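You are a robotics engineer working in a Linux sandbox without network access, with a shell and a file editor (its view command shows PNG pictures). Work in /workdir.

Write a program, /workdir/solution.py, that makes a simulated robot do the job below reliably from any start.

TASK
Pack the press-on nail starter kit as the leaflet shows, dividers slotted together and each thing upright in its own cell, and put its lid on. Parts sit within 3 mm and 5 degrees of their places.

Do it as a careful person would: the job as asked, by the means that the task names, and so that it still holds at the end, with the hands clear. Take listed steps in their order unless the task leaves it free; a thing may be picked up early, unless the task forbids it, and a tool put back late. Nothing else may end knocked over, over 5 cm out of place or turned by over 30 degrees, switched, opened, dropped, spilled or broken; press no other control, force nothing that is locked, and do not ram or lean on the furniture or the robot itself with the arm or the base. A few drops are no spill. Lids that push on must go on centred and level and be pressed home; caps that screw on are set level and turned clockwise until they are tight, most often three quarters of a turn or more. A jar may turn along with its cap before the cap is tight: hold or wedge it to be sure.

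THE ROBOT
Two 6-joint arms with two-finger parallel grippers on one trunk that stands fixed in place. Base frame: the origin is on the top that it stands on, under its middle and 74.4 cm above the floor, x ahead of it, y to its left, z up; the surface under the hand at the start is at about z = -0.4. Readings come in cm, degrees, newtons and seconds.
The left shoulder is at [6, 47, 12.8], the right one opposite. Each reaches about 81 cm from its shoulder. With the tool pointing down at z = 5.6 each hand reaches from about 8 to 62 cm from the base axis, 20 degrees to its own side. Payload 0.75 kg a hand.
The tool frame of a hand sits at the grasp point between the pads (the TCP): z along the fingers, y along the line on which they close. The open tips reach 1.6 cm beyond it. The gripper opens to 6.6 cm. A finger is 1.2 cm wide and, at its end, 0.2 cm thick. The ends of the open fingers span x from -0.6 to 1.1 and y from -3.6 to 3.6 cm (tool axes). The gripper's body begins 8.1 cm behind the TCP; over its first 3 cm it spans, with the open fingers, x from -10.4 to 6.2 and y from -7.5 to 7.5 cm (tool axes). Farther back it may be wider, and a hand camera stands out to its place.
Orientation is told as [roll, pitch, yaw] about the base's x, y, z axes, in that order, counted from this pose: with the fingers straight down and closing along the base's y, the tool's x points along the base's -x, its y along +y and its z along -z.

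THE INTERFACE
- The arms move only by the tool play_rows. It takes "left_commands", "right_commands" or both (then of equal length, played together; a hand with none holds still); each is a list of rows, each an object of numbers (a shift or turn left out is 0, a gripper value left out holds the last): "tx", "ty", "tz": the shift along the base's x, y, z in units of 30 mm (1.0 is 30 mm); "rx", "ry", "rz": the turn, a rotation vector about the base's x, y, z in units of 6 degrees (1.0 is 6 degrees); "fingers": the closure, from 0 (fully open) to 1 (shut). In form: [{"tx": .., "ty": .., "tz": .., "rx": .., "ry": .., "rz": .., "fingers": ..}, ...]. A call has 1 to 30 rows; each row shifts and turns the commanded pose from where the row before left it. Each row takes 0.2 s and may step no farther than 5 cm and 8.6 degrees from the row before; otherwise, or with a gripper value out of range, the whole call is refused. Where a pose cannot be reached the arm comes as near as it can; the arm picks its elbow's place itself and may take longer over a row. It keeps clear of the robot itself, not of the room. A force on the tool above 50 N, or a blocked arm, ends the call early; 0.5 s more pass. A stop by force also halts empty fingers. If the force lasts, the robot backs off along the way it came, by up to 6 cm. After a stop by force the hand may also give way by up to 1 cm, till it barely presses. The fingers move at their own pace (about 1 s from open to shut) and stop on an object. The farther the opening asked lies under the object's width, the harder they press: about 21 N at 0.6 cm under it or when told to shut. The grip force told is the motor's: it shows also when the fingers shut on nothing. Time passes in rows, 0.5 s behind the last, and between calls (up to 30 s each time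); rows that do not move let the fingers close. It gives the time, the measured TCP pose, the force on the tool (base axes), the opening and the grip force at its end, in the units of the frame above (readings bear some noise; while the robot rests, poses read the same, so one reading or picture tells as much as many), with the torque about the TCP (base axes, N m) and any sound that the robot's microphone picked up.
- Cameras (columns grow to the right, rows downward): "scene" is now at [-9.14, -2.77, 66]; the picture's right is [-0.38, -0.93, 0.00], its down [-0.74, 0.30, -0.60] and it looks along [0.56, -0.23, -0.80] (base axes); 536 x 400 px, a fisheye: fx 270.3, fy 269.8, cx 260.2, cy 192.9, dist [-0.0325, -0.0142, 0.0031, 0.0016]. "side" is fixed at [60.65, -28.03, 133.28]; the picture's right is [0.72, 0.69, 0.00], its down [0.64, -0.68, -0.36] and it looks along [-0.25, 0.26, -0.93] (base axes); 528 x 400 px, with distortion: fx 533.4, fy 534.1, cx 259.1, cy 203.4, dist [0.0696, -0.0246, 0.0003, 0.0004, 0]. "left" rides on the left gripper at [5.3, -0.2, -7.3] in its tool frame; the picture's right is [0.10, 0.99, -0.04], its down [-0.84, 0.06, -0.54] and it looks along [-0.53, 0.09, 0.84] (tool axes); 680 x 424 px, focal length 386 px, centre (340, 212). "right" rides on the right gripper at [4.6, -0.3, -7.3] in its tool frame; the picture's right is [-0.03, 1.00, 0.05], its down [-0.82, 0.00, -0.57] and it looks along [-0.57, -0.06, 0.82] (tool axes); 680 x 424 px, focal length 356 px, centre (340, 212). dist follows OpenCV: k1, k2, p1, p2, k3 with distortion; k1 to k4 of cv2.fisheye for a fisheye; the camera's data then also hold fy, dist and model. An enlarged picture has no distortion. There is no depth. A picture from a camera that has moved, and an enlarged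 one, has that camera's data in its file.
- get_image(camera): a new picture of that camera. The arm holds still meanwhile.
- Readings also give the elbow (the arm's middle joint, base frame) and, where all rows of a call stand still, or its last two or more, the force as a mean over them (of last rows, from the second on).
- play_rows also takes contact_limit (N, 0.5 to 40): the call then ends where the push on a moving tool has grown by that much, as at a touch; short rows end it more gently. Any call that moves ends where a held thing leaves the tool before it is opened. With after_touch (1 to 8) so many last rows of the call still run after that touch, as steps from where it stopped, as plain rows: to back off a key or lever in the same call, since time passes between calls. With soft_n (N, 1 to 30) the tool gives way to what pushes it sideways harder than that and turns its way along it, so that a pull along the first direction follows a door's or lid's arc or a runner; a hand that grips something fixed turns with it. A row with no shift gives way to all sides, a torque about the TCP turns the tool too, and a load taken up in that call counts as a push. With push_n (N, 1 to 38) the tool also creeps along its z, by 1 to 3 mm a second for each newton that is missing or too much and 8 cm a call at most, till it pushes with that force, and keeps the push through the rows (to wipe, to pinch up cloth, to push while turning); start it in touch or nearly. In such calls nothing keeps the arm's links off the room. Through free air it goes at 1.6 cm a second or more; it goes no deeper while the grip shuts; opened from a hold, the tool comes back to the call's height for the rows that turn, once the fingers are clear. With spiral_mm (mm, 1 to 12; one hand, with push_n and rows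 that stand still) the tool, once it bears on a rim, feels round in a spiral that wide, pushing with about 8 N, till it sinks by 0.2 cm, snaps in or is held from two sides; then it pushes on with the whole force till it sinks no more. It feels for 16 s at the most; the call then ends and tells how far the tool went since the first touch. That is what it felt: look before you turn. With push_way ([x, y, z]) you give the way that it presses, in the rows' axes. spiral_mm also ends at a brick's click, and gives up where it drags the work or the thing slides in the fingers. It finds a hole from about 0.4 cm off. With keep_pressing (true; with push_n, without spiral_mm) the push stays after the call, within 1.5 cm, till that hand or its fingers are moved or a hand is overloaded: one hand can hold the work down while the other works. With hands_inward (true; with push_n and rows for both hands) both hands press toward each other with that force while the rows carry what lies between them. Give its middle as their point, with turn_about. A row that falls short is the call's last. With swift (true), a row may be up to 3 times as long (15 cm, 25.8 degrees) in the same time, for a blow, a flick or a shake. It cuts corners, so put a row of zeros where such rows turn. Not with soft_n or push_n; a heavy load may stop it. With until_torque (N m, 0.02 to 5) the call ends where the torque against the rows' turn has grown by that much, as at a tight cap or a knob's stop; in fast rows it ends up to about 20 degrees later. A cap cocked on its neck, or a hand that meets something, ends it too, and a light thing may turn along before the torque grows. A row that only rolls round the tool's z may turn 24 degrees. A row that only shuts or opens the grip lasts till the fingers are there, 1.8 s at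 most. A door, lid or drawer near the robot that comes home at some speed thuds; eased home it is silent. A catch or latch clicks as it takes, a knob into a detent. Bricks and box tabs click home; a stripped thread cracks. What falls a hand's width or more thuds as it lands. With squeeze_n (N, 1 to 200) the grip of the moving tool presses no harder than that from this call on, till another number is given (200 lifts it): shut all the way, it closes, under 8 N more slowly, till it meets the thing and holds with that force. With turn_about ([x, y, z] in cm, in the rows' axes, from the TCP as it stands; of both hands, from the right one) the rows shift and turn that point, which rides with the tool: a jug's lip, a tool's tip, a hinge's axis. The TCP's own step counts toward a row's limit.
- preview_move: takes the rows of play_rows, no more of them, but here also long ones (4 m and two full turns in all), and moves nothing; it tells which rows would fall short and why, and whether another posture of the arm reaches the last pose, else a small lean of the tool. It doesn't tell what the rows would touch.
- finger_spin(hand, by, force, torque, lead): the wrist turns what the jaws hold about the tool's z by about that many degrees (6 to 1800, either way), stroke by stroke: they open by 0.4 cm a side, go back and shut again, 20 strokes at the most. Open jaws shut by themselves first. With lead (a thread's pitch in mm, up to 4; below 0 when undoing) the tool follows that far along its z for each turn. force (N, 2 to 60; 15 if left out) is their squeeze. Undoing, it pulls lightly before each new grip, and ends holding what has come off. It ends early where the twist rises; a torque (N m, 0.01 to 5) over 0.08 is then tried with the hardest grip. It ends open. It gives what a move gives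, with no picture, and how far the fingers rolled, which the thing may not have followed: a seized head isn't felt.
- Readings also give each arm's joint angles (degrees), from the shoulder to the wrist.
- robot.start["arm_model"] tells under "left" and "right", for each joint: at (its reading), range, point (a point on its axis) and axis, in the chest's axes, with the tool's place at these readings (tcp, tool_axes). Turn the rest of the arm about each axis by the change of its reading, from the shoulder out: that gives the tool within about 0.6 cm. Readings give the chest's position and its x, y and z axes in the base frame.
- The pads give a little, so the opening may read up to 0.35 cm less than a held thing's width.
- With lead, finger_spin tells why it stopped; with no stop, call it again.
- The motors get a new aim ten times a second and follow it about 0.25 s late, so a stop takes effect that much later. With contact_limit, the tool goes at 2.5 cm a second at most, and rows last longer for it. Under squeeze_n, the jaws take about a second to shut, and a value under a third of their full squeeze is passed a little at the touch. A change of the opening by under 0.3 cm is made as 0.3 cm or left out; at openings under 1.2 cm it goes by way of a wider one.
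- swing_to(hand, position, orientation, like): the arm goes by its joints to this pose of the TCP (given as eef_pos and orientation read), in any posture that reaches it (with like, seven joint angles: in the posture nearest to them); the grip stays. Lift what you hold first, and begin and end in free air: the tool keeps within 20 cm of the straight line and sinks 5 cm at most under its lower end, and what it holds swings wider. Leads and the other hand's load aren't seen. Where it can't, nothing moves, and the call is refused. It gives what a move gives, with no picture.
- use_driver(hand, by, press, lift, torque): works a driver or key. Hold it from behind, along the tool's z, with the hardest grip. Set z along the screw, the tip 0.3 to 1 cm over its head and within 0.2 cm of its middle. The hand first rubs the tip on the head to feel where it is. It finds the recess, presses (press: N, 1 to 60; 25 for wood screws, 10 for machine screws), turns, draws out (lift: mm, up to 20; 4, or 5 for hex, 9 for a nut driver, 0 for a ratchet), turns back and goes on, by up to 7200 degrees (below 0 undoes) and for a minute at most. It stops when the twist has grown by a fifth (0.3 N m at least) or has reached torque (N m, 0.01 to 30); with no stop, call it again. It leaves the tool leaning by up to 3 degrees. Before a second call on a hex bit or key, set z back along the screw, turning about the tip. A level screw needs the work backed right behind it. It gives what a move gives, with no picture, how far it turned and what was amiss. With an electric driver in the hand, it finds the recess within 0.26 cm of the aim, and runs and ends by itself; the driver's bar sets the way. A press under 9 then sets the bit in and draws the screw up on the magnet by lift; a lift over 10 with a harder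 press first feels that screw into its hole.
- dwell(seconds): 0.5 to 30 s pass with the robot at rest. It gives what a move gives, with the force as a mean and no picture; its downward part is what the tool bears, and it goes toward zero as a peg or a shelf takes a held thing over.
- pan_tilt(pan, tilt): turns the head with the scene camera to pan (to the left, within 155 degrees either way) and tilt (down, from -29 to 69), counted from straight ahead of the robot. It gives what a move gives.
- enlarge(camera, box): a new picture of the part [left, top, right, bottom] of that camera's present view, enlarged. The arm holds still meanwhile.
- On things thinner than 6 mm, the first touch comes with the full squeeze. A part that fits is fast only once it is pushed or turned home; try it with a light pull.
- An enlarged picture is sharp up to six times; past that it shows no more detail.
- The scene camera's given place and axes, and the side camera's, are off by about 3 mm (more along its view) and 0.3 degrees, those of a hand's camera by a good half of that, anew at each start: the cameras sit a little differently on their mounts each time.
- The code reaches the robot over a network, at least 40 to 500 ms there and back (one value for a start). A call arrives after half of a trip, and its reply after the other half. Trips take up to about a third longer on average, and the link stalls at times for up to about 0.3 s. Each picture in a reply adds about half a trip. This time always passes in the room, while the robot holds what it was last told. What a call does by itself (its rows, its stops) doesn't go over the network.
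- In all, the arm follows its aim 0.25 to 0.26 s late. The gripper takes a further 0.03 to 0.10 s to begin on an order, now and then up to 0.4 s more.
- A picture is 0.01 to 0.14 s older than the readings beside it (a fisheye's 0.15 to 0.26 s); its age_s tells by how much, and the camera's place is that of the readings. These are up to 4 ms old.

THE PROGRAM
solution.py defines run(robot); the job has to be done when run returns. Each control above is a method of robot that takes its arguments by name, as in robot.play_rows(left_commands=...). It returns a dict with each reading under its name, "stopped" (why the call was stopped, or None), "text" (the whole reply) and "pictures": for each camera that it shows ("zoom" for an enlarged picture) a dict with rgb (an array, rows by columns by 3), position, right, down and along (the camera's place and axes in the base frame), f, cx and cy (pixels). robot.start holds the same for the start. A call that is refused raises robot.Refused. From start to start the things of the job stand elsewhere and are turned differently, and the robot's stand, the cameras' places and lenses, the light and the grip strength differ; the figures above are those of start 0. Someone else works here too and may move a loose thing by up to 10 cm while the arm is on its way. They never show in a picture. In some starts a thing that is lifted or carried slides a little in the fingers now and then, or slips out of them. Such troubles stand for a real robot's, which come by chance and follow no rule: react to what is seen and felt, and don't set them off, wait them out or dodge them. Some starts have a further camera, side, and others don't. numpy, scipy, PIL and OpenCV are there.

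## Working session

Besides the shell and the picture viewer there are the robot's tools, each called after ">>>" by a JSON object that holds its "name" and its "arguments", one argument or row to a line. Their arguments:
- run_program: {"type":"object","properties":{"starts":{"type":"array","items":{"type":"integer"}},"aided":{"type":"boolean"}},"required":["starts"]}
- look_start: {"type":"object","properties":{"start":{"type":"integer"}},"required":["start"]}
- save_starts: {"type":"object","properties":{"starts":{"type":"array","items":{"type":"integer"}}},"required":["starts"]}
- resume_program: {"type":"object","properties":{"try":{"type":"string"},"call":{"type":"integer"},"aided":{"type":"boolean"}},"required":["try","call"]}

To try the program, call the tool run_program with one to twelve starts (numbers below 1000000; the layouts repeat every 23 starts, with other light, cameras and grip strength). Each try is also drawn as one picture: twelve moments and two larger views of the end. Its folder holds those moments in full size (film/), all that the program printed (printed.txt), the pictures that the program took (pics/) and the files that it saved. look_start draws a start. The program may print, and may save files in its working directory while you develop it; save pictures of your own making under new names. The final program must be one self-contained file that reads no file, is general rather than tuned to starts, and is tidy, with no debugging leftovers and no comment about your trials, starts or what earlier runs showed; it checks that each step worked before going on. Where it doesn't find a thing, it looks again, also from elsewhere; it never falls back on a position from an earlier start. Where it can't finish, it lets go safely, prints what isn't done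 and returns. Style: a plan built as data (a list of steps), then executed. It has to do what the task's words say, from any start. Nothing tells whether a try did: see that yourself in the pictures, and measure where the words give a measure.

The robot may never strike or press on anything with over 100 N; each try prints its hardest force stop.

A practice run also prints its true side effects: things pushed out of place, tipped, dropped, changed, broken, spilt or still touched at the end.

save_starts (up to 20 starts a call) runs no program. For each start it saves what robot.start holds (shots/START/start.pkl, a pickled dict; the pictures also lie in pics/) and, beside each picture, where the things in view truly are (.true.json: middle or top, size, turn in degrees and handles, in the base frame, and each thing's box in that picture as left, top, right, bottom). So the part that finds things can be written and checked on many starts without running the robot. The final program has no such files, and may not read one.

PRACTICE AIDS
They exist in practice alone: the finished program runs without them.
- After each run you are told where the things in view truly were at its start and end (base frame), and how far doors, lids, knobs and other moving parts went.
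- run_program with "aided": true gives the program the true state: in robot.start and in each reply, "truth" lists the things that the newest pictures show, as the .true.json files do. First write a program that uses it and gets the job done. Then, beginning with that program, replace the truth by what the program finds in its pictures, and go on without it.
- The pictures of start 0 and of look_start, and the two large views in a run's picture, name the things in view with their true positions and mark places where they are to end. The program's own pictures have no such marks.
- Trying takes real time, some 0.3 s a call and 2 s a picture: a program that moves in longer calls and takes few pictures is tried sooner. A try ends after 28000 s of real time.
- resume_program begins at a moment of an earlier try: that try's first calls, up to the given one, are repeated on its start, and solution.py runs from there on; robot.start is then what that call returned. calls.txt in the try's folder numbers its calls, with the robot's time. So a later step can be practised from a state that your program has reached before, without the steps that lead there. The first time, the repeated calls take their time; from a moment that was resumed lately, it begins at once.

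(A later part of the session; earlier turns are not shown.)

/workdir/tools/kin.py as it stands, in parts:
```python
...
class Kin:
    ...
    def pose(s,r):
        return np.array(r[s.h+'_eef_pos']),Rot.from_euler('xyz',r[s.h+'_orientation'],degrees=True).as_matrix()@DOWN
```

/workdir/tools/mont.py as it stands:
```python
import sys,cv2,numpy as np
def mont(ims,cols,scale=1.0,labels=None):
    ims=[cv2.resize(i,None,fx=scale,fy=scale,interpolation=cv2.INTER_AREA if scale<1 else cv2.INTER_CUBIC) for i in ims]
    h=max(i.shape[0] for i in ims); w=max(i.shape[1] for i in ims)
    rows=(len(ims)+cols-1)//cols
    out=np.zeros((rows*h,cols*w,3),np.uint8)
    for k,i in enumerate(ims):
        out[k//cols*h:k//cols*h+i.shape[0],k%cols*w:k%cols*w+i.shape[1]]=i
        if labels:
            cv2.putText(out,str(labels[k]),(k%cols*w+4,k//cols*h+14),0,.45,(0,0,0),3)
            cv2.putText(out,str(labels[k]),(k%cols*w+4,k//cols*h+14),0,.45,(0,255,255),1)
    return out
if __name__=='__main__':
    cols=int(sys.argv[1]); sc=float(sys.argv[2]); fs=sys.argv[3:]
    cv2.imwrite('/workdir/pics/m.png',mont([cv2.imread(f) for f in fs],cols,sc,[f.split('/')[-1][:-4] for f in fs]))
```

>>> {"name": "run_program", "arguments": {
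  "starts": [1,5,6,8],
  "aided": true
}}

```text
start 1: the program ran to its end; ended at 76 s after 50 calls; force stops 0; side effects: none; picture: runs/006_start1/film.png
truly, at the start (base frame, cm): starter kit box middle [31.8, -2.4, 3.0], turned -100.0 degrees; long divider middle [24.6, 22.5, 2.0], turned 84.0 degrees; short divider middle [27.9, 20.9, 2.0], turned -79.0 degrees; upper tier middle [31.3, -29.6, 1.9], turned 75.0 degrees; short divider middle [35.6, 28.4, 2.0], turned -105.0 degrees; short divider middle [31.5, 17.0, 2.0], turned 73.0 degrees; bow lid middle [18.8, -25.2, 2.3], turned 87.0 degrees; mini glue bottle middle [44.2, 11.0, 3.1], turned -105.0 degrees; mini oil bottle middle [61.5, 14.7, 2.5], turned -120.0 degrees; mini buffer block middle [46.8, 17.7, 3.1], turned 68.0 degrees; mini lotion bottle middle [48.9, 29.0, 3.1], turned -105.0 degrees; base coat bottle middle [37.6, 14.6, 3.1], turned -117.0 degrees; top coat bottle middle [42.5, 30.7, 3.1], turned -105.0 degrees; mini remover bottle middle [47.3, 23.0, 3.1], turned -105.0 degrees; glitter vial middle [37.8, 19.9, 3.1], turned 155.0 degrees; nail case middle [20.0, 6.3, 1.4], turned 74.0 degrees
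truly, at the end (base frame, cm): starter kit box middle [31.8, -2.4, 3.0], turned -100.0 degrees; long divider middle [24.6, 22.5, 2.0], turned 84.0 degrees; short divider middle [27.9, 20.9, 2.0], turned -79.0 degrees; upper tier middle [31.3, -29.6, 1.9], turned 75.0 degrees; short divider middle [35.6, 28.4, 2.0], turned -105.0 degrees; short divider middle [31.5, 17.0, 2.0], turned 73.0 degrees; bow lid middle [18.8, -25.2, 2.3], turned 87.0 degrees; mini glue bottle middle [44.2, 11.0, 3.1], turned -105.0 degrees; mini oil bottle middle [61.5, 14.7, 2.5], turned -120.0 degrees; mini buffer block middle [46.8, 17.7, 3.1], turned 68.0 degrees; mini lotion bottle middle [48.9, 29.0, 3.1], turned -105.0 degrees; base coat bottle middle [37.6, 14.6, 3.1], turned -117.0 degrees; top coat bottle middle [42.5, 30.7, 3.1], turned -105.0 degrees; mini remover bottle middle [47.3, 23.0, 3.1], turned -105.0 degrees; glitter vial middle [37.8, 19.9, 3.1], turned 155.0 degrees; nail case middle [20.0, 6.3, 1.4], turned 74.0 degrees
wall 79 calls 51

start 5: the program ran to its end; ended at 68 s after 50 calls; force stops 0; side effects: none; picture: runs/006_start5/film.png
truly, at the start (base frame, cm): starter kit box middle [28.4, -2.6, 2.5], turned -96.0 degrees; long divider middle [13.5, 17.8, 1.4], turned 92.0 degrees; short divider middle [18.8, 16.4, 1.4], turned 136.0 degrees; upper tier middle [38.2, -27.1, 1.3], turned 96.0 degrees; short divider middle [22.4, 27.4, 1.4], turned -85.0 degrees; short divider middle [23.5, 15.6, 1.4], turned 95.0 degrees; bow lid middle [25.1, -28.3, 1.7], turned -75.0 degrees; mini glue bottle middle [36.7, 13.7, 2.5], turned -85.0 degrees; mini oil bottle middle [28.9, 25.7, 2.5], turned -85.0 degrees; mini buffer block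 middle [36.1, 21.5, 2.5], turned 166.0 degrees; mini lotion bottle middle [44.1, 22.3, 1.9], turned -118.0 degrees; base coat bottle middle [28.9, 13.2, 2.5], turned -31.0 degrees; top coat bottle middle [28.3, 32.0, 2.5], turned -85.0 degrees; mini remover bottle middle [35.6, 26.3, 2.5], turned -85.0 degrees; glitter vial middle [27.5, 17.6, 2.5], turned -161.0 degrees; nail case middle [15.5, -9.0, 0.7], turned 102.0 degrees
truly, at the end (base frame, cm): starter kit box middle [35.0, -4.2, 2.5], turned -97.0 degrees; long divider middle [13.5, 17.8, 1.4], turned 92.0 degrees; short divider middle [18.8, 16.4, 1.4], turned 136.0 degrees; upper tier middle [38.2, -27.1, 1.3], turned 96.0 degrees; short divider middle [22.4, 27.4, 1.4], turned -85.0 degrees; short divider middle [23.5, 15.6, 1.4], turned 95.0 degrees; bow lid middle [25.1, -28.3, 1.7], turned -75.0 degrees; mini glue bottle middle [36.7, 13.7, 2.5], turned -85.0 degrees; mini oil bottle middle [28.9, 25.7, 2.5], turned -85.0 degrees; mini buffer block middle [36.1, 21.5, 2.5], turned 166.0 degrees; mini lotion bottle middle [44.1, 22.3, 1.9], turned -118.0 degrees; base coat bottle middle [28.9, 13.2, 2.5], turned -31.0 degrees; top coat bottle middle [28.3, 32.0, 2.5], turned -85.0 degrees; mini remover bottle middle [35.6, 26.3, 2.5], turned -85.0 degrees; glitter vial middle [27.5, 17.6, 2.5], turned -161.0 degrees; nail case middle [15.5, -9.0, 0.7], turned 102.0 degrees
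wall 73 calls 51

start 6: the program ran to its end; ended at 67 s after 50 calls; force stops 0; side effects: none; picture: runs/006_start6/film.png
truly, at the start (base frame, cm): starter kit box middle [32.6, -4.4, 2.2], turned -92.0 degrees; long divider middle [18.3, 21.2, 1.2], turned 90.0 degrees; short divider middle [22.8, 16.9, 1.2], turned 90.0 degrees; upper tier middle [35.3, -28.2, 1.2], turned 89.0 degrees; short divider middle [27.3, 28.3, 1.2], turned -90.0 degrees; short divider middle [27.2, 16.9, 1.2], turned 90.0 degrees; bow lid middle [22.8, -28.4, 1.6], turned 97.0 degrees; mini glue bottle middle [39.7, 13.9, 2.3], turned -90.0 degrees; mini oil bottle middle [34.0, 25.4, 2.3], turned -101.0 degrees; mini buffer block middle [32.1, 14.8, 2.3], turned 84.0 degrees; mini lotion bottle middle [39.8, 32.2, 2.3], turned -90.0 degrees; base coat bottle middle [33.5, 19.0, 2.3], turned 32.0 degrees; top coat bottle middle [33.3, 32.2, 2.3], turned -90.0 degrees; mini remover bottle middle [47.8, 24.6, 1.7], turned -155.0 degrees; glitter vial middle [40.0, 19.0, 2.3], turned 179.0 degrees; nail case middle [16.6, 3.4, 0.6], turned 85.0 degrees
truly, at the end (base frame, cm): starter kit box middle [32.6, -4.4, 2.2], turned -92.0 degrees; long divider middle [18.3, 21.2, 1.2], turned 90.0 degrees; short divider middle [22.8, 16.9, 1.2], turned 90.0 degrees; upper tier middle [35.3, -28.2, 1.2], turned 89.0 degrees; short divider middle [27.3, 28.3, 1.2], turned -90.0 degrees; short divider middle [27.2, 16.9, 1.2], turned 90.0 degrees; bow lid middle [22.8, -28.4, 1.6], turned 97.0 degrees; mini glue bottle middle [39.7, 13.9, 2.3], turned -90.0 degrees; mini oil bottle middle [34.0, 25.4, 2.3], turned -101.0 degrees; mini buffer block middle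 [32.1, 14.8, 2.3], turned 84.0 degrees; mini lotion bottle middle [39.8, 32.2, 2.3], turned -90.0 degrees; base coat bottle middle [33.5, 19.0, 2.3], turned 32.0 degrees; top coat bottle middle [33.3, 32.2, 2.3], turned -90.0 degrees; mini remover bottle middle [47.8, 24.6, 1.7], turned -155.0 degrees; glitter vial middle [40.0, 19.0, 2.3], turned 179.0 degrees; nail case middle [16.6, 3.4, 0.6], turned 85.0 degrees
wall 73 calls 51

start 8: the program ran to its end; ended at 72 s after 50 calls; force stops 0; side effects: none; picture: runs/006_start8/film.png
truly, at the start (base frame, cm): starter kit box middle [35.7, -9.5, 2.5], turned -107.0 degrees; long divider middle [21.5, 15.3, 1.4], turned 93.0 degrees; short divider middle [25.8, 10.0, 1.4], turned 67.0 degrees; upper tier middle [42.4, -37.0, 1.4], turned -70.0 degrees; short divider middle [30.2, 23.2, 1.4], turned -87.0 degrees; short divider middle [30.9, 11.5, 1.4], turned 93.0 degrees; bow lid middle [28.7, -37.5, 1.8], turned 96.0 degrees; mini glue bottle middle [43.8, 9.3, 2.6], turned -87.0 degrees; mini oil bottle middle [36.4, 21.3, 2.6], turned -87.0 degrees; mini buffer block middle [33.9, 15.9, 2.6], turned -41.0 degrees; mini lotion bottle middle [42.6, 27.9, 2.6], turned -87.0 degrees; base coat bottle middle [37.6, 11.3, 2.6], turned -63.0 degrees; top coat bottle middle [36.0, 27.5, 2.6], turned -87.0 degrees; mini remover bottle middle [56.0, 18.7, 2.0], turned -137.0 degrees; glitter vial middle [42.0, 20.8, 2.6], turned -138.0 degrees; nail case middle [20.5, -3.2, 0.9], turned -92.0 degrees
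truly, at the end (base frame, cm): starter kit box middle [35.7, -9.5, 2.5], turned -107.0 degrees; long divider middle [21.5, 15.3, 1.4], turned 93.0 degrees; short divider middle [25.8, 10.0, 1.4], turned 67.0 degrees; upper tier middle [42.4, -37.0, 1.4], turned -70.0 degrees; short divider middle [30.2, 23.2, 1.4], turned -87.0 degrees; short divider middle [30.9, 11.5, 1.4], turned 93.0 degrees; bow lid middle [28.7, -37.5, 1.8], turned 96.0 degrees; mini glue bottle middle [43.8, 9.3, 2.6], turned -87.0 degrees; mini oil bottle middle [36.4, 21.3, 2.6], turned -87.0 degrees; mini buffer block middle [33.9, 15.9, 2.6], turned -41.0 degrees; mini lotion bottle middle [42.6, 27.9, 2.6], turned -87.0 degrees; base coat bottle middle [37.6, 11.3, 2.6], turned -63.0 degrees; top coat bottle middle [36.0, 27.5, 2.6], turned -87.0 degrees; mini remover bottle middle [56.0, 18.7, 2.0], turned -137.0 degrees; glitter vial middle [42.0, 20.8, 2.6], turned -138.0 degrees; nail case middle [20.5, -3.2, 0.9], turned -92.0 degrees
wall 77 calls 51
```

```bash
cd /workdir; ls runs
```

```text
002_start1
004_start0
005_start0
006_start1
006_start5
006_start6
006_start8
```

```bash
cd /workdir; ls runs/006_start6/pics/*.png | xargs -n1 basename | tr '\n' ' '; F=""; for s in 1 5 6 8; do P=runs/006_start$s/pics; F="$F $P/005_zoom.png $P/006_zoom.png $P/007_zoom.png $P/012_zoom.png"; done; python3 tools/mont.py 4 0.8 $F; cp pics/m.png pics/m2.png;  F=""; for s in 1 5 6 8; do P=runs/006_start$s/pics; F="$F $P/016_left.png $P/022_left.png $P/024_left.png $P/046_right.png"; done; python3 tools/mont.py 4 0.66 $F
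```

```text
000_left.png 000_right.png 000_scene.png 000_side.png 005_scene.png 006_zoom.png 007_zoom.png 008_zoom.png 009_zoom.png 010_zoom.png 011_zoom.png 012_zoom.png 013_zoom.png 015_left.png 018_left.png 020_left.png 022_left.png 025_left.png 027_left.png 030_left.png 032_left.png 035_left.png 040_right.png 043_right.png 045_right.png 047_right.png 050_right.png 053_right.png 055_right.png 058_right.png [ WARN:0@0.008] global loadsave.cpp:275 findDecoder imread_('runs/006_start1/pics/005_zoom.png'): can't open/read file: check file path/integrity
[ WARN:0@0.035] global loadsave.cpp:275 findDecoder imread_('runs/006_start5/pics/005_zoom.png'): can't open/read file: check file path/integrity
[ WARN:0@0.059] global loadsave.cpp:275 findDecoder imread_('runs/006_start6/pics/005_zoom.png'): can't open/read file: check file path/integrity
[ WARN:0@0.084] global loadsave.cpp:275 findDecoder imread_('runs/006_start8/pics/005_zoom.png'): can't open/read file: check file path/integrity
Traceback (most recent call last):
  File "/workdir/tools/mont.py", line 15, in <module>
    cv2.imwrite('/workdir/pics/m.png',mont([cv2.imread(f) for f in fs],cols,sc,[f.split('/')[-1][:-4] for f in fs]))
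                                      ~~~~^^^^^^^^^^^^^^^^^^^^^^^^^^^^^^^^^^^^^^^^^^^^^^^^^^^^^^^^^^^^^^^^^^^^^^^^^
  File "/workdir/tools/mont.py", line 3, in mont
    ims=[cv2.resize(i,None,fx=scale,fy=scale,interpolation=cv2.INTER_AREA if scale<1 else cv2.INTER_CUBIC) for i in ims]
         ~~~~~~~~~~^^^^^^^^^^^^^^^^^^^^^^^^^^^^^^^^^^^^^^^^^^^^^^^^^^^^^^^^^^^^^^^^^^^^^^^^^^^^^^^^^^^^^^^
cv2.error: OpenCV(4.12.0) /io/opencv/modules/imgproc/src/resize.cpp:4208: error: (-215:Assertion failed) !ssize.empty() in function 'resize'

[ WARN:0@0.017] global loadsave.cpp:275 findDecoder imread_('runs/006_start1/pics/022_left.png'): can't open/read file: check file path/integrity
[ WARN:0@0.017] global loadsave.cpp:275 findDecoder imread_('runs/006_start1/pics/024_left.png'): can't open/read file: check file path/integrity
[ WARN:0@0.026] global loadsave.cpp:275 findDecoder imread_('runs/006_start5/pics/016_left.png'): can't open/read file: check file path/integrity
[ WARN:0@0.034] global loadsave.cpp:275 findDecoder imread_('runs/006_start5/pics/024_left.png'): can't open/read file: check file path/integrity
[ WARN:0@0.034] global loadsave.cpp:275 findDecoder imread_('runs/006_start5/pics/046_right.png'): can't open/read file: check file path/integrity
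[ WARN:0@0.034] global loadsave.cpp:275 findDecoder imread_('runs/006_start6/pics/016_left.png'): can't open/read file: check file path/integrity
[ WARN:0@0.043] global loadsave.cpp:275 findDecoder imread_('runs/006_start6/pics/024_left.png'): can't open/read file: check file path/integrity
[ WARN:0@0.043] global loadsave.cpp:275 findDecoder imread_('runs/006_start6/pics/046_right.png'): can't open/read file: check file path/integrity
[ WARN:0@0.051] global loadsave.cpp:275 findDecoder imread_('runs/006_start8/pics/022_left.png'): can't open/read file: check file path/integrity
[ WARN:0@0.051] global loadsave.cpp:275 findDecoder imread_('runs/006_start8/pics/024_left.png'): can't open/read file: check file path/integrity
Traceback (most recent call last):
  File "/workdir/tools/mont.py", line 15, in <module>
    cv2.imwrite('/workdir/pics/m.png',mont([cv2.imread(f) for f in fs],cols,sc,[f.split('/')[-1][:-4] for f in fs]))
                                      ~~~~^^^^^^^^^^^^^^^^^^^^^^^^^^^^^^^^^^^^^^^^^^^^^^^^^^^^^^^^^^^^^^^^^^^^^^^^^
  File "/workdir/tools/mont.py", line 3, in mont
    ims=[cv2.resize(i,None,fx=scale,fy=scale,interpolation=cv2.INTER_AREA if scale<1 else cv2.INTER_CUBIC) for i in ims]
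         ~~~~~~~~~~^^^^^^^^^^^^^^^^^^^^^^^^^^^^^^^^^^^^^^^^^^^^^^^^^^^^^^^^^^^^^^^^^^^^^^^^^^^^^^^^^^^^^^^
cv2.error: OpenCV(4.12.0) /io/opencv/modules/imgproc/src/resize.cpp:4208: error: (-215:Assertion failed) !ssize.empty() in function 'resize'
```

View /workdir/pics/m2.png

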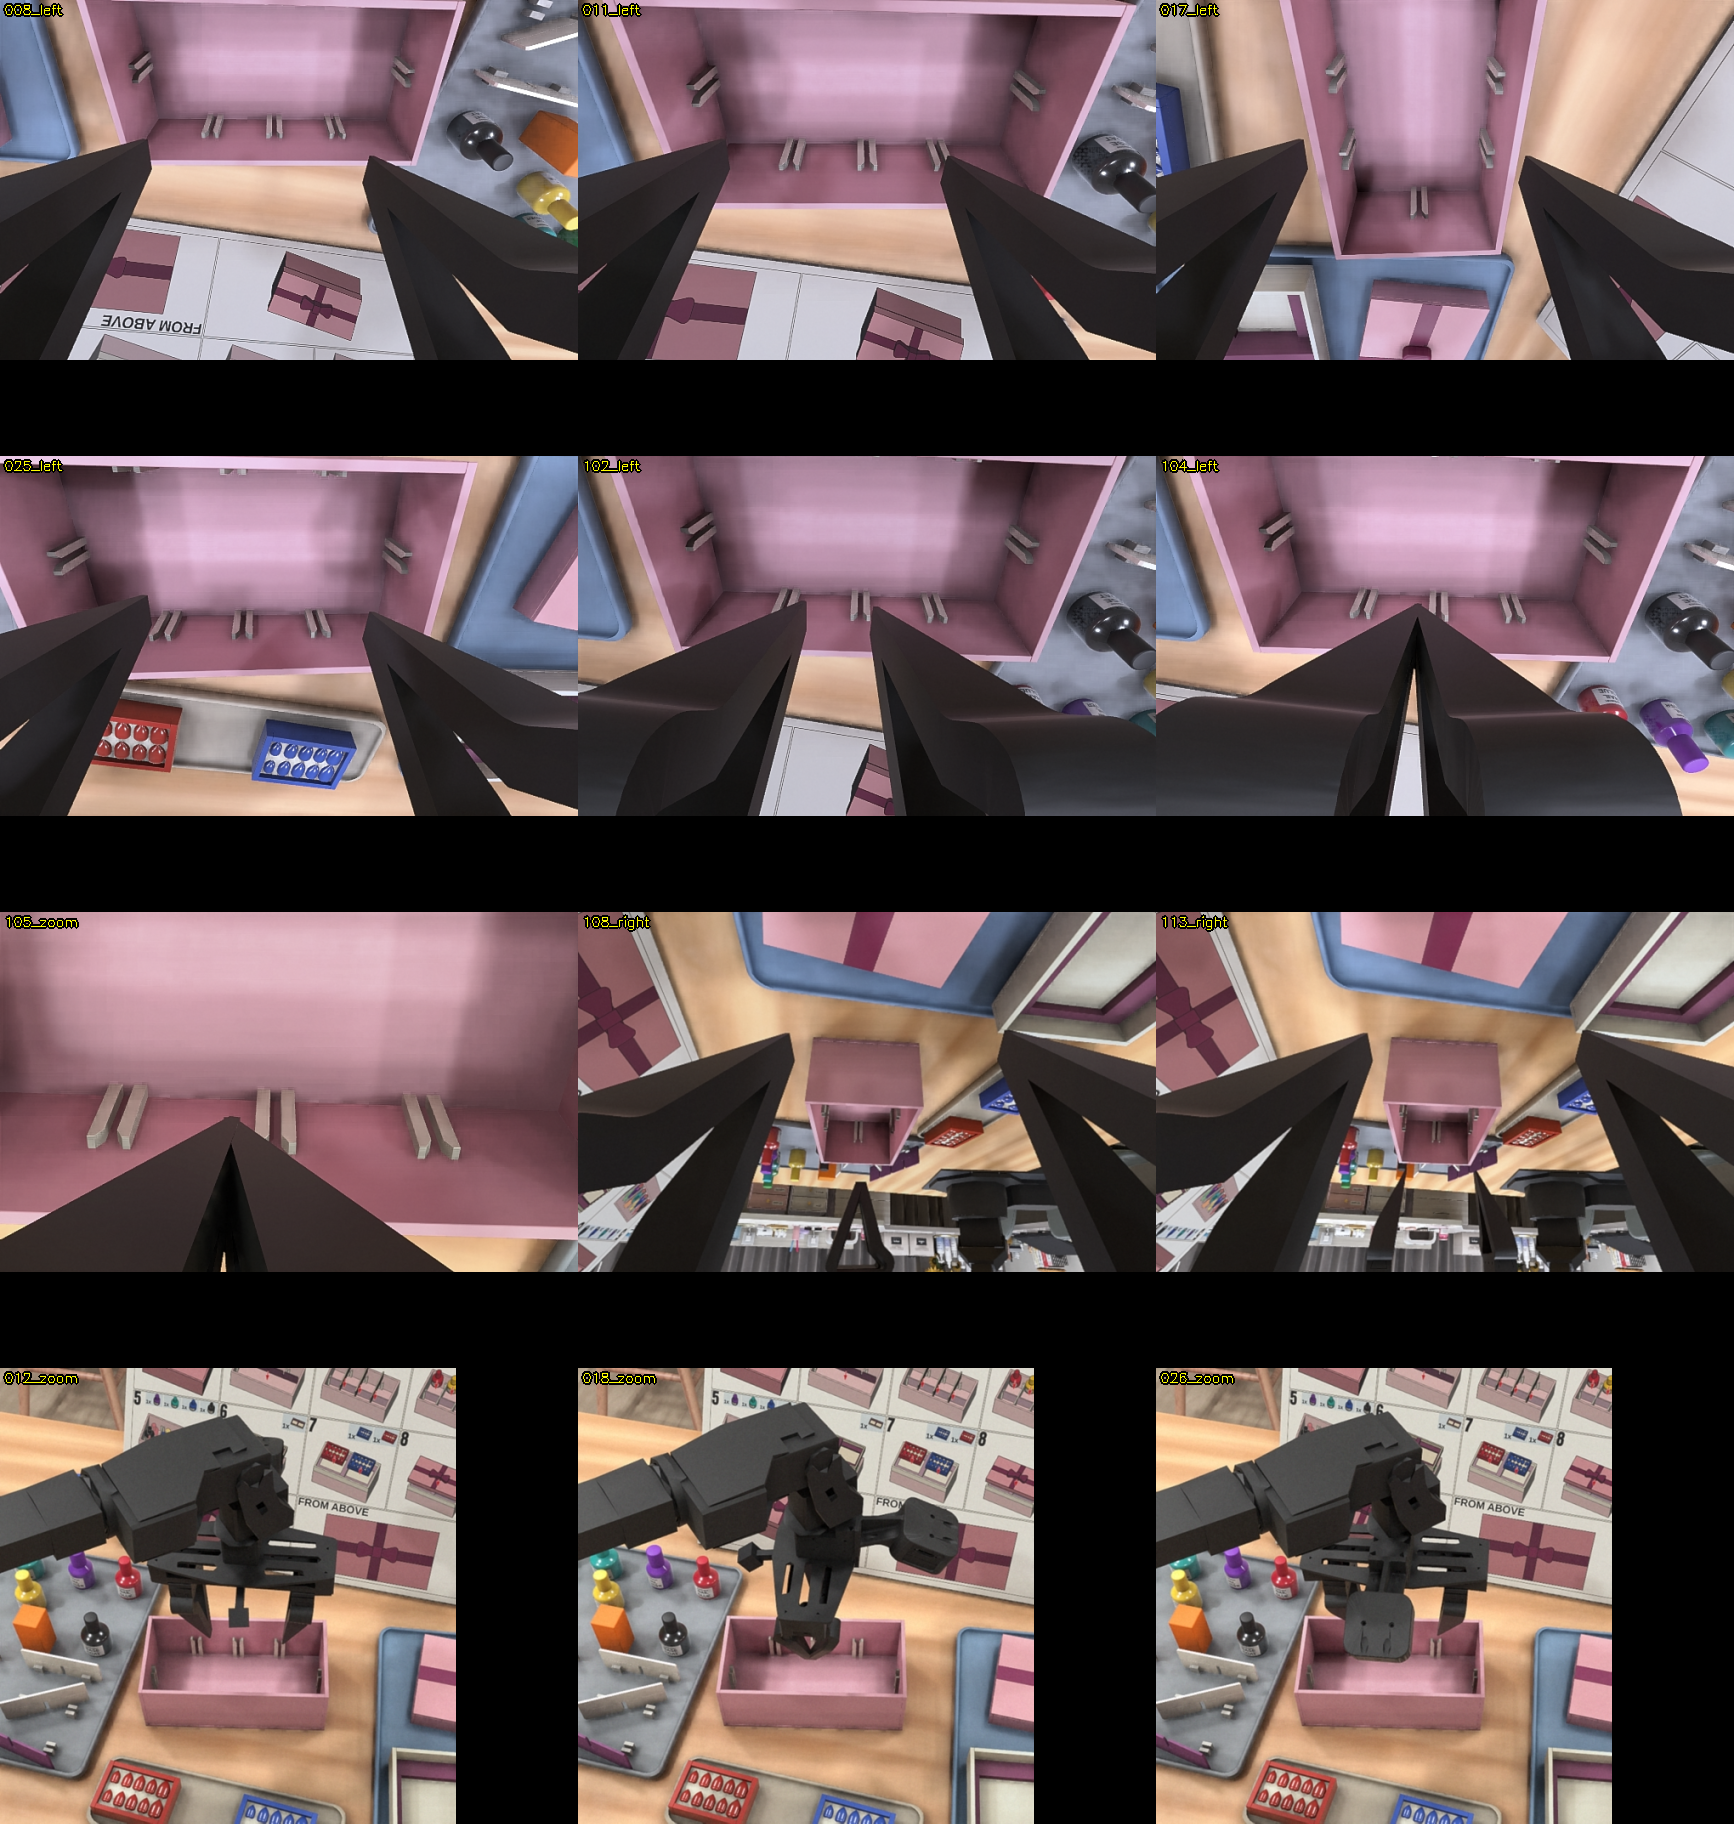

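View /workdir/pics/m.png

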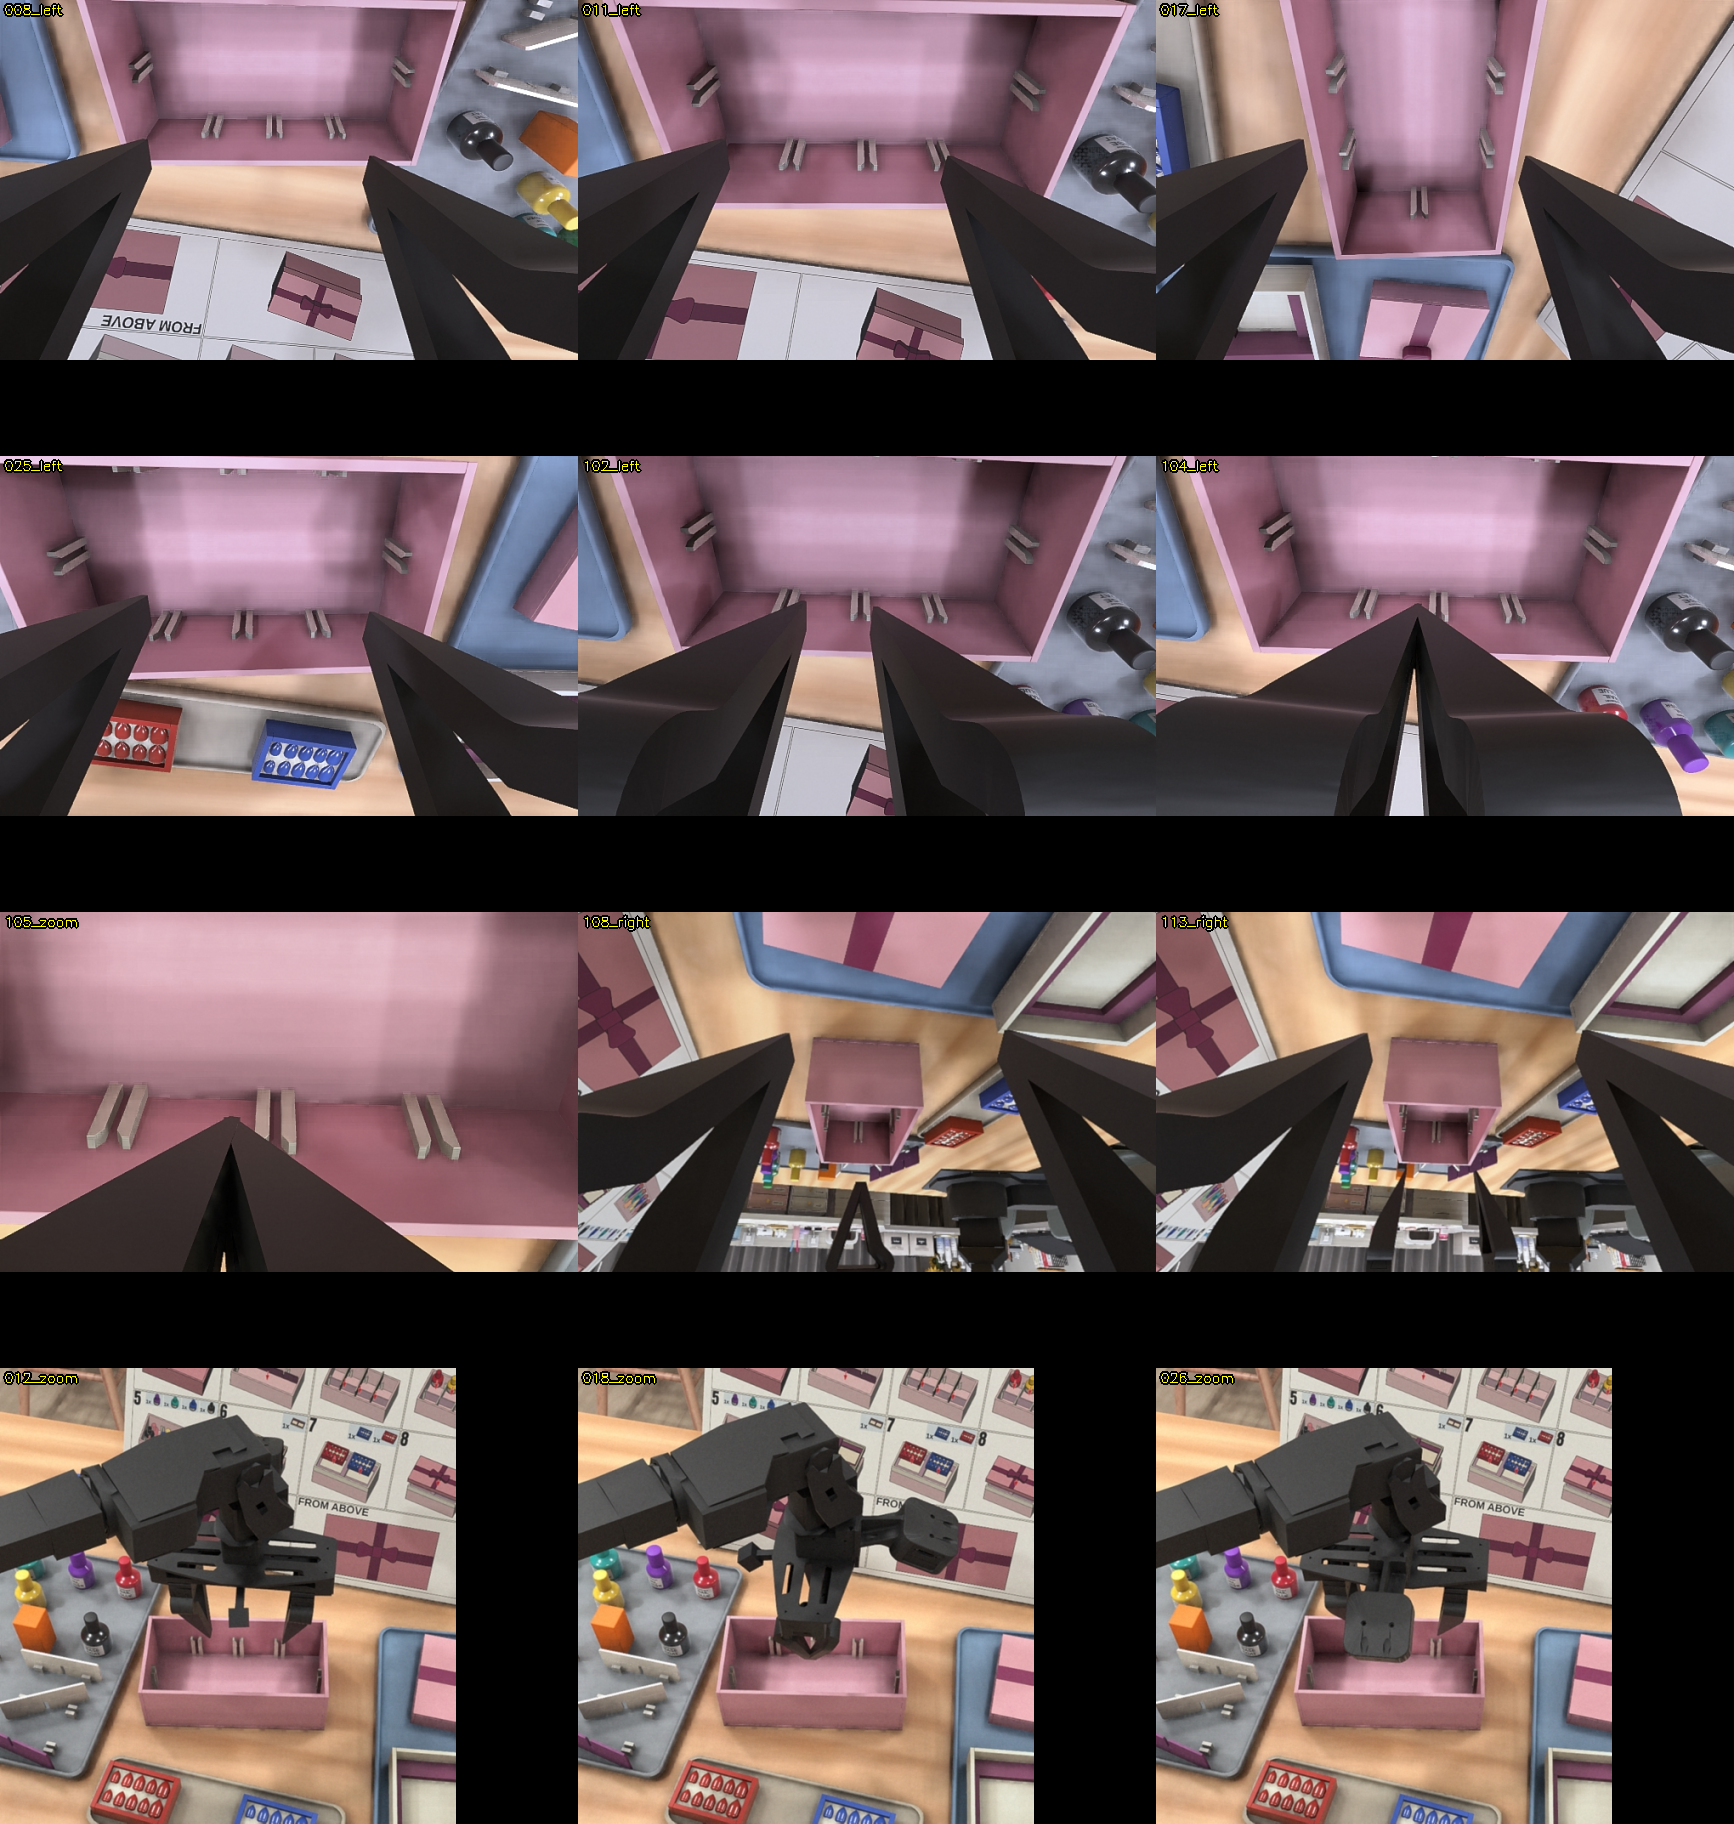

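```bash
cd /workdir; cat > tools/load.py <<'E'
import pickle,glob,cv2,re,numpy as np,os
def load(d):
    """returns log and list of (call index, camera, reply, picture dict with rgb)"""
    log=pickle.load(open(d+'/log.pkl','rb'))
    fs=[f for f in glob.glob(d+'/pics/*.png') if not os.path.basename(f).startswith('000_')]
    fs.sort(key=lambda f:int(os.path.basename(f).split('_')[0]))
    out=[];k=0;last=log[0][2]
    for i,(n,kw,r) in enumerate(log):
        if 'left_eef_pos' in r: last=r
        if i and r.get('pictures'):
            for c,p in r['pictures'].items():
                if k>=len(fs): break
                p=dict(p); p['file']=fs[k]; p['rgb']=cv2.imread(fs[k])[:,:,::-1].copy(); k+=1
                out.append((i,kw.get('camera')+('+' if n=='enlarge' else ''),{**last,**r},p))
    return log,out
E
python3 - <<'E'
import sys; sys.path.insert(0,'tools')
from load import *; from mont import mont
a=[];b=[]
for s in (1,5,6,8):
    log,P=load(f'runs/006_start{s}')
    a+=[P[k][3]['rgb'][:,:,::-1] for k in(1,2,3,8)]
    b+=[P[k][3]['rgb'][:,:,::-1] for k in(13,14,24,25)]
print([ (k,p[1]) for k,p in enumerate(P)]); print(log[P[9][0]][2].keys())
A=mont(a,4,.75);B=mont(b,4,.75*536/680)
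cv2.imwrite('pics/m.png',np.vstack([A,B[:,:A.shape[1]]]))
E
```

```text
[(0, 'scene'), (1, 'scene+'), (2, 'scene+'), (3, 'scene+'), (4, 'scene+'), (5, 'scene+'), (6, 'scene+'), (7, 'scene+'), (8, 'scene+'), (9, 'left'), (10, 'left'), (11, 'left'), (12, 'left'), (13, 'left'), (14, 'left'), (15, 'left'), (16, 'left'), (17, 'left'), (18, 'right'), (19, 'right'), (20, 'right'), (21, 'right'), (22, 'right'), (23, 'right'), (24, 'right'), (25, 'right')]
dict_keys(['stopped', 'text', 'taken', 'truth', 'pictures', 'wall'])
```

View /workdir/pics/m.png

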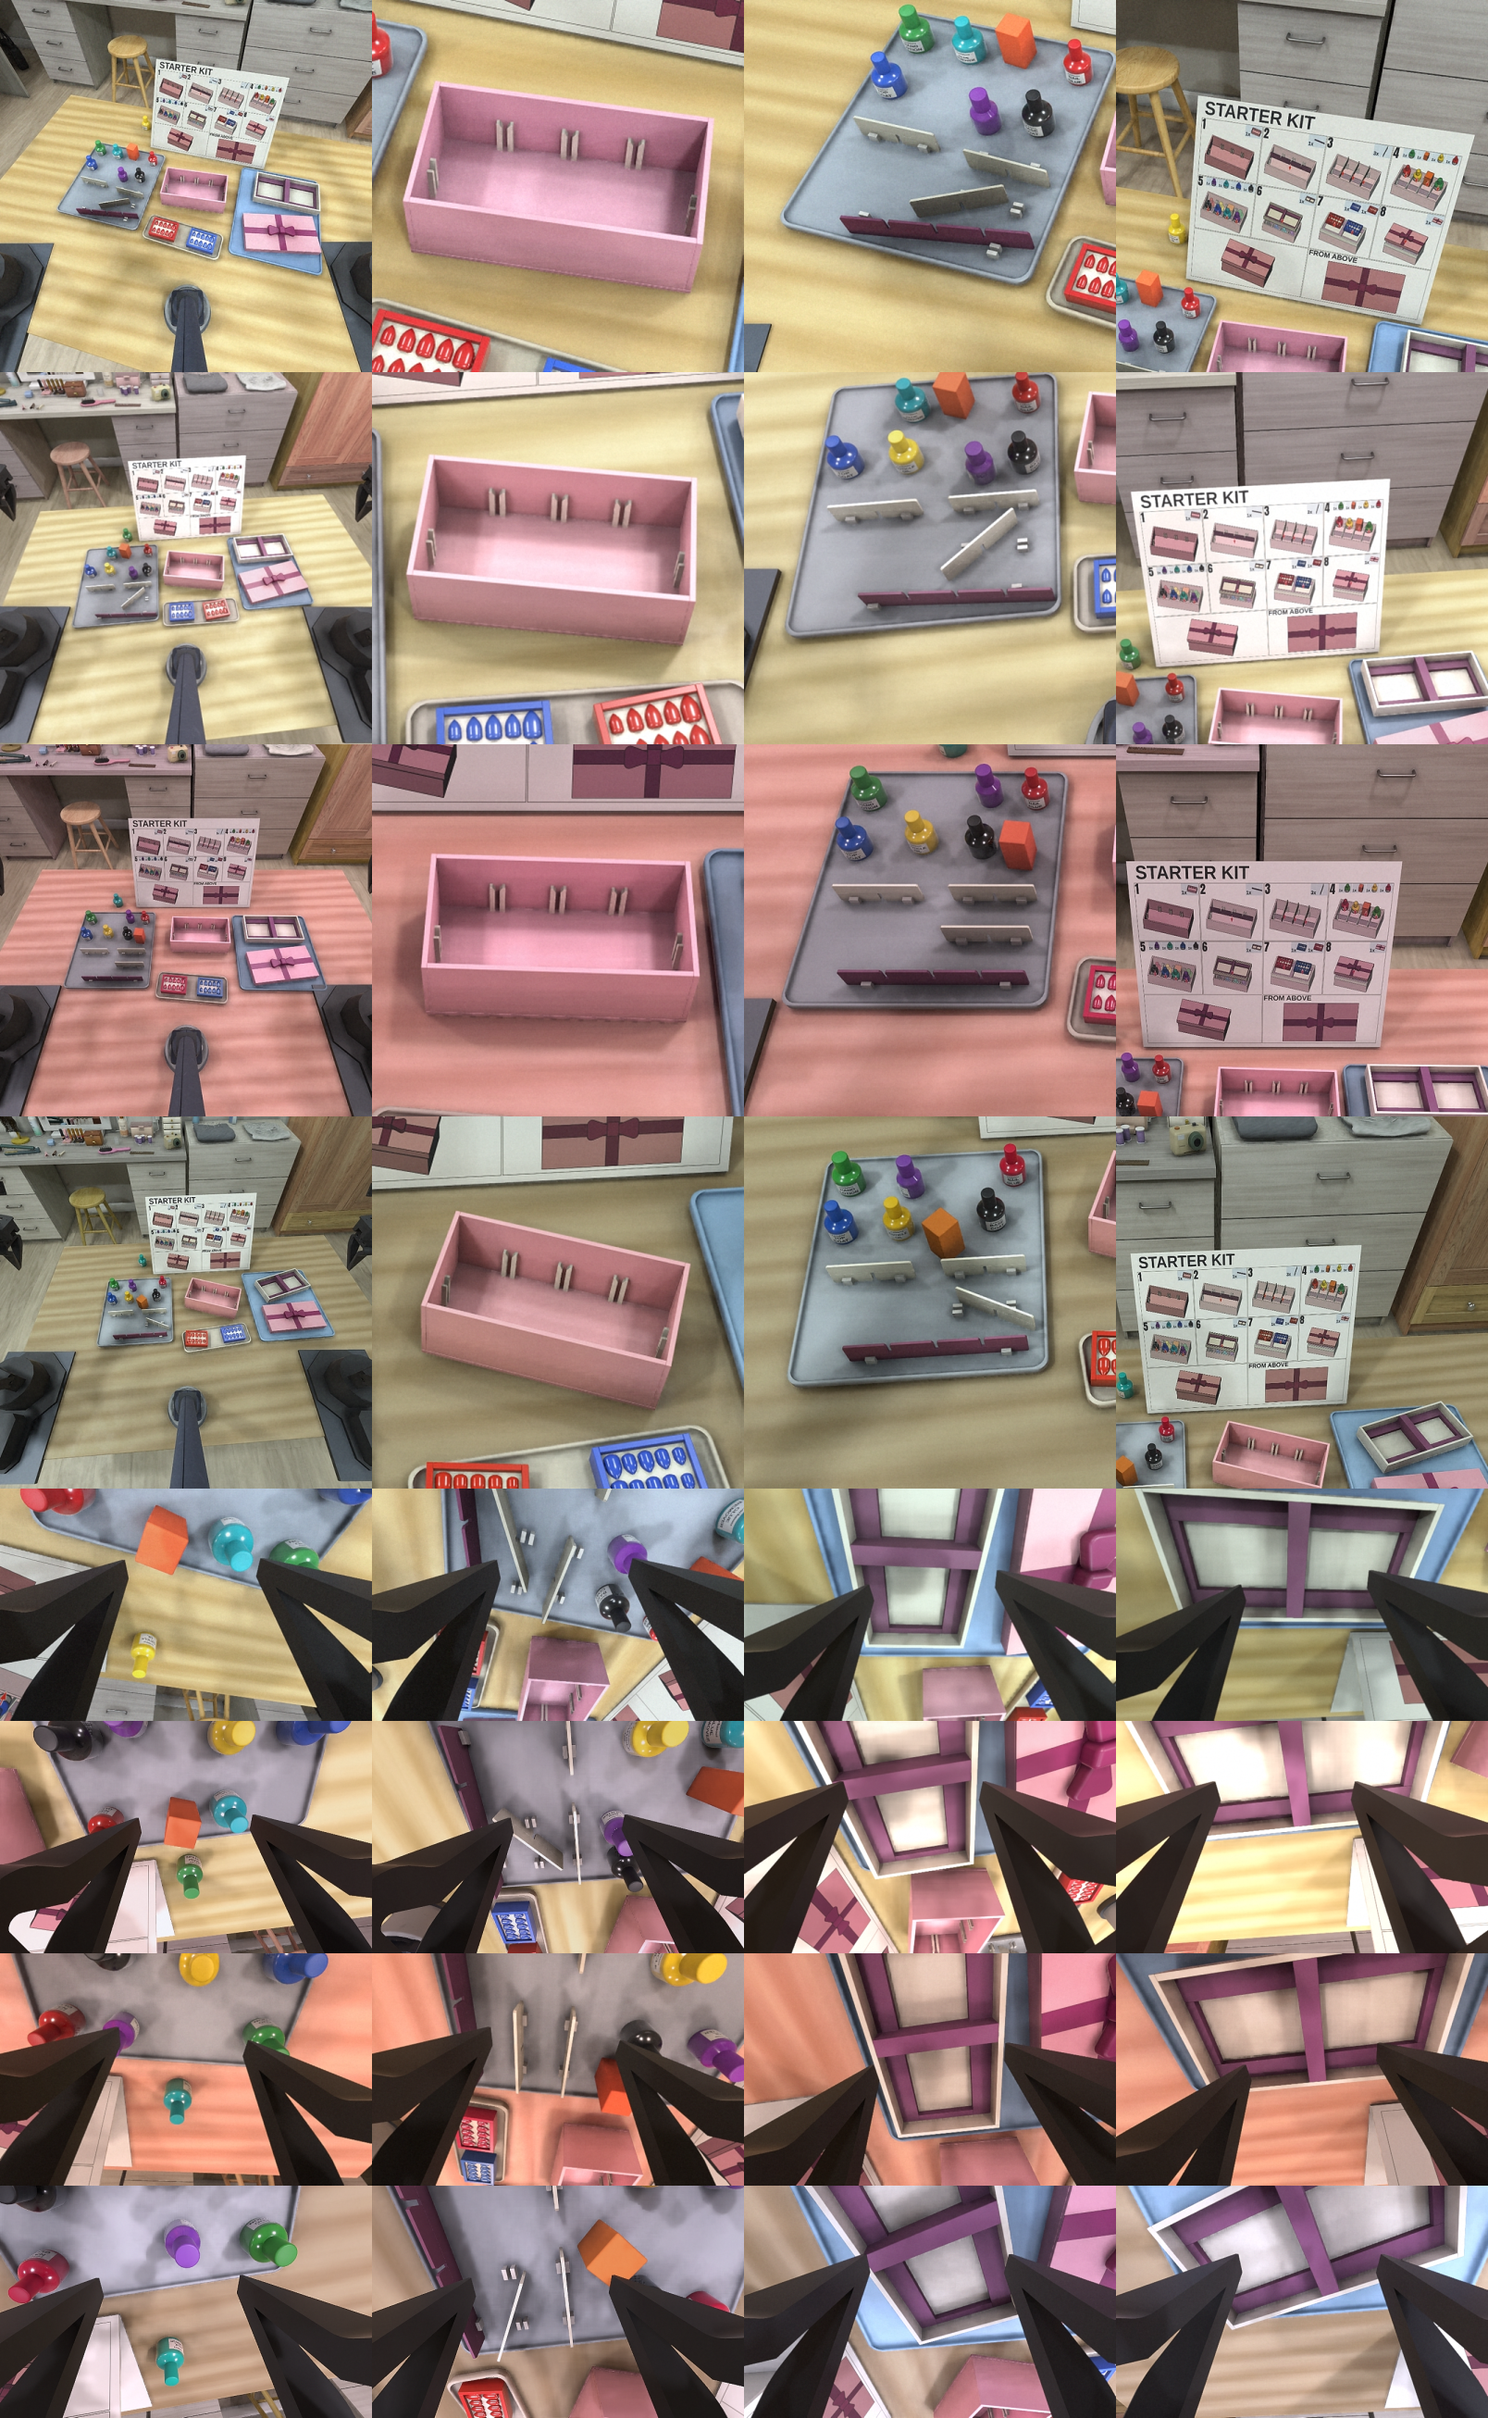

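```bash
cd /workdir; python3 - <<'E'
import sys; sys.path.insert(0,'tools')
from load import *; from mont import mont; from kin import *
log,P=load('runs/005_start0')
K=Kin(log[0][2],'left')
out=[]
for i,c,r,p in P:
    if c!='left' or not any(n in p['file'] for n in('097','099','102')): continue
    t,R=K.pose(r); w=r['left_gripper_width']
    Rc=np.array([p['right'],p['down'],p['along']])@R; pc=R.T@(p['position']-t)
    print(w,pc)
    for sg in(1,-1):
        xs,zs=np.meshgrid(np.arange(-3,4,1/60),np.arange(-5,2.2,1/60))
        Q=(np.stack([xs,0*xs+sg*w/2,zs],-1)-pc)@Rc.T
        im=cv2.remap(p['rgb'][:,:,::-1],(Q[...,0]/Q[...,2]*p['f']+p['cx']-.5).astype('f'),(Q[...,1]/Q[...,2]*p['f']+p['cy']-.5).astype('f'),1)
        im=(255*(im/255)**.5).astype('u1'); im[::60]=(0,255,0); im[:,::60]=(0,255,0); im[300]=(0,0,255); im[:,180]=(0,0,255)
        out.append(im)
cv2.imwrite('pics/m.png',mont(out[:4],4,1))
for i,c,r,p in P:
    if c=='left' and any(n in p['file'] for n in('097','099','102','104')):
        d=p['rgb'].max(2)<75
        print(r['left_gripper_width'],[(u,int(np.argmax(d[150:,u])+150)) for u in(0,40,80,120,160,200,240,280,340,380,420,460,500,540,580,620,670)])
E
```

```text
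6.61 [ 5.21790817 -0.24433925 -7.39885347]
4.0 [ 5.23736896 -0.20498485 -7.3892657 ]
1.99 [ 5.23736896 -0.21788123 -7.38889668]
6.61 [(0, 209), (40, 198), (80, 187), (120, 176), (160, 162), (200, 296), (240, 171), (280, 308), (340, 317), (380, 324), (420, 174), (460, 164), (500, 179), (540, 228), (580, 166), (620, 177), (670, 221)]
4.0 [(0, 243), (40, 230), (80, 216), (120, 202), (160, 162), (200, 175), (240, 172), (280, 310), (340, 321), (380, 209), (420, 174), (460, 169), (500, 236), (540, 257), (580, 172), (620, 168), (670, 221)]
1.99 [(0, 264), (40, 264), (80, 247), (120, 230), (160, 173), (200, 196), (240, 173), (280, 310), (340, 320), (380, 194), (420, 173), (460, 166), (500, 179), (540, 288), (580, 170), (620, 181), (670, 221)]
0.0 [(0, 264), (40, 273), (80, 288), (120, 276), (160, 174), (200, 232), (240, 174), (280, 188), (340, 196), (380, 224), (420, 173), (460, 281), (500, 186), (540, 305), (580, 176), (620, 169), (670, 222)]
```

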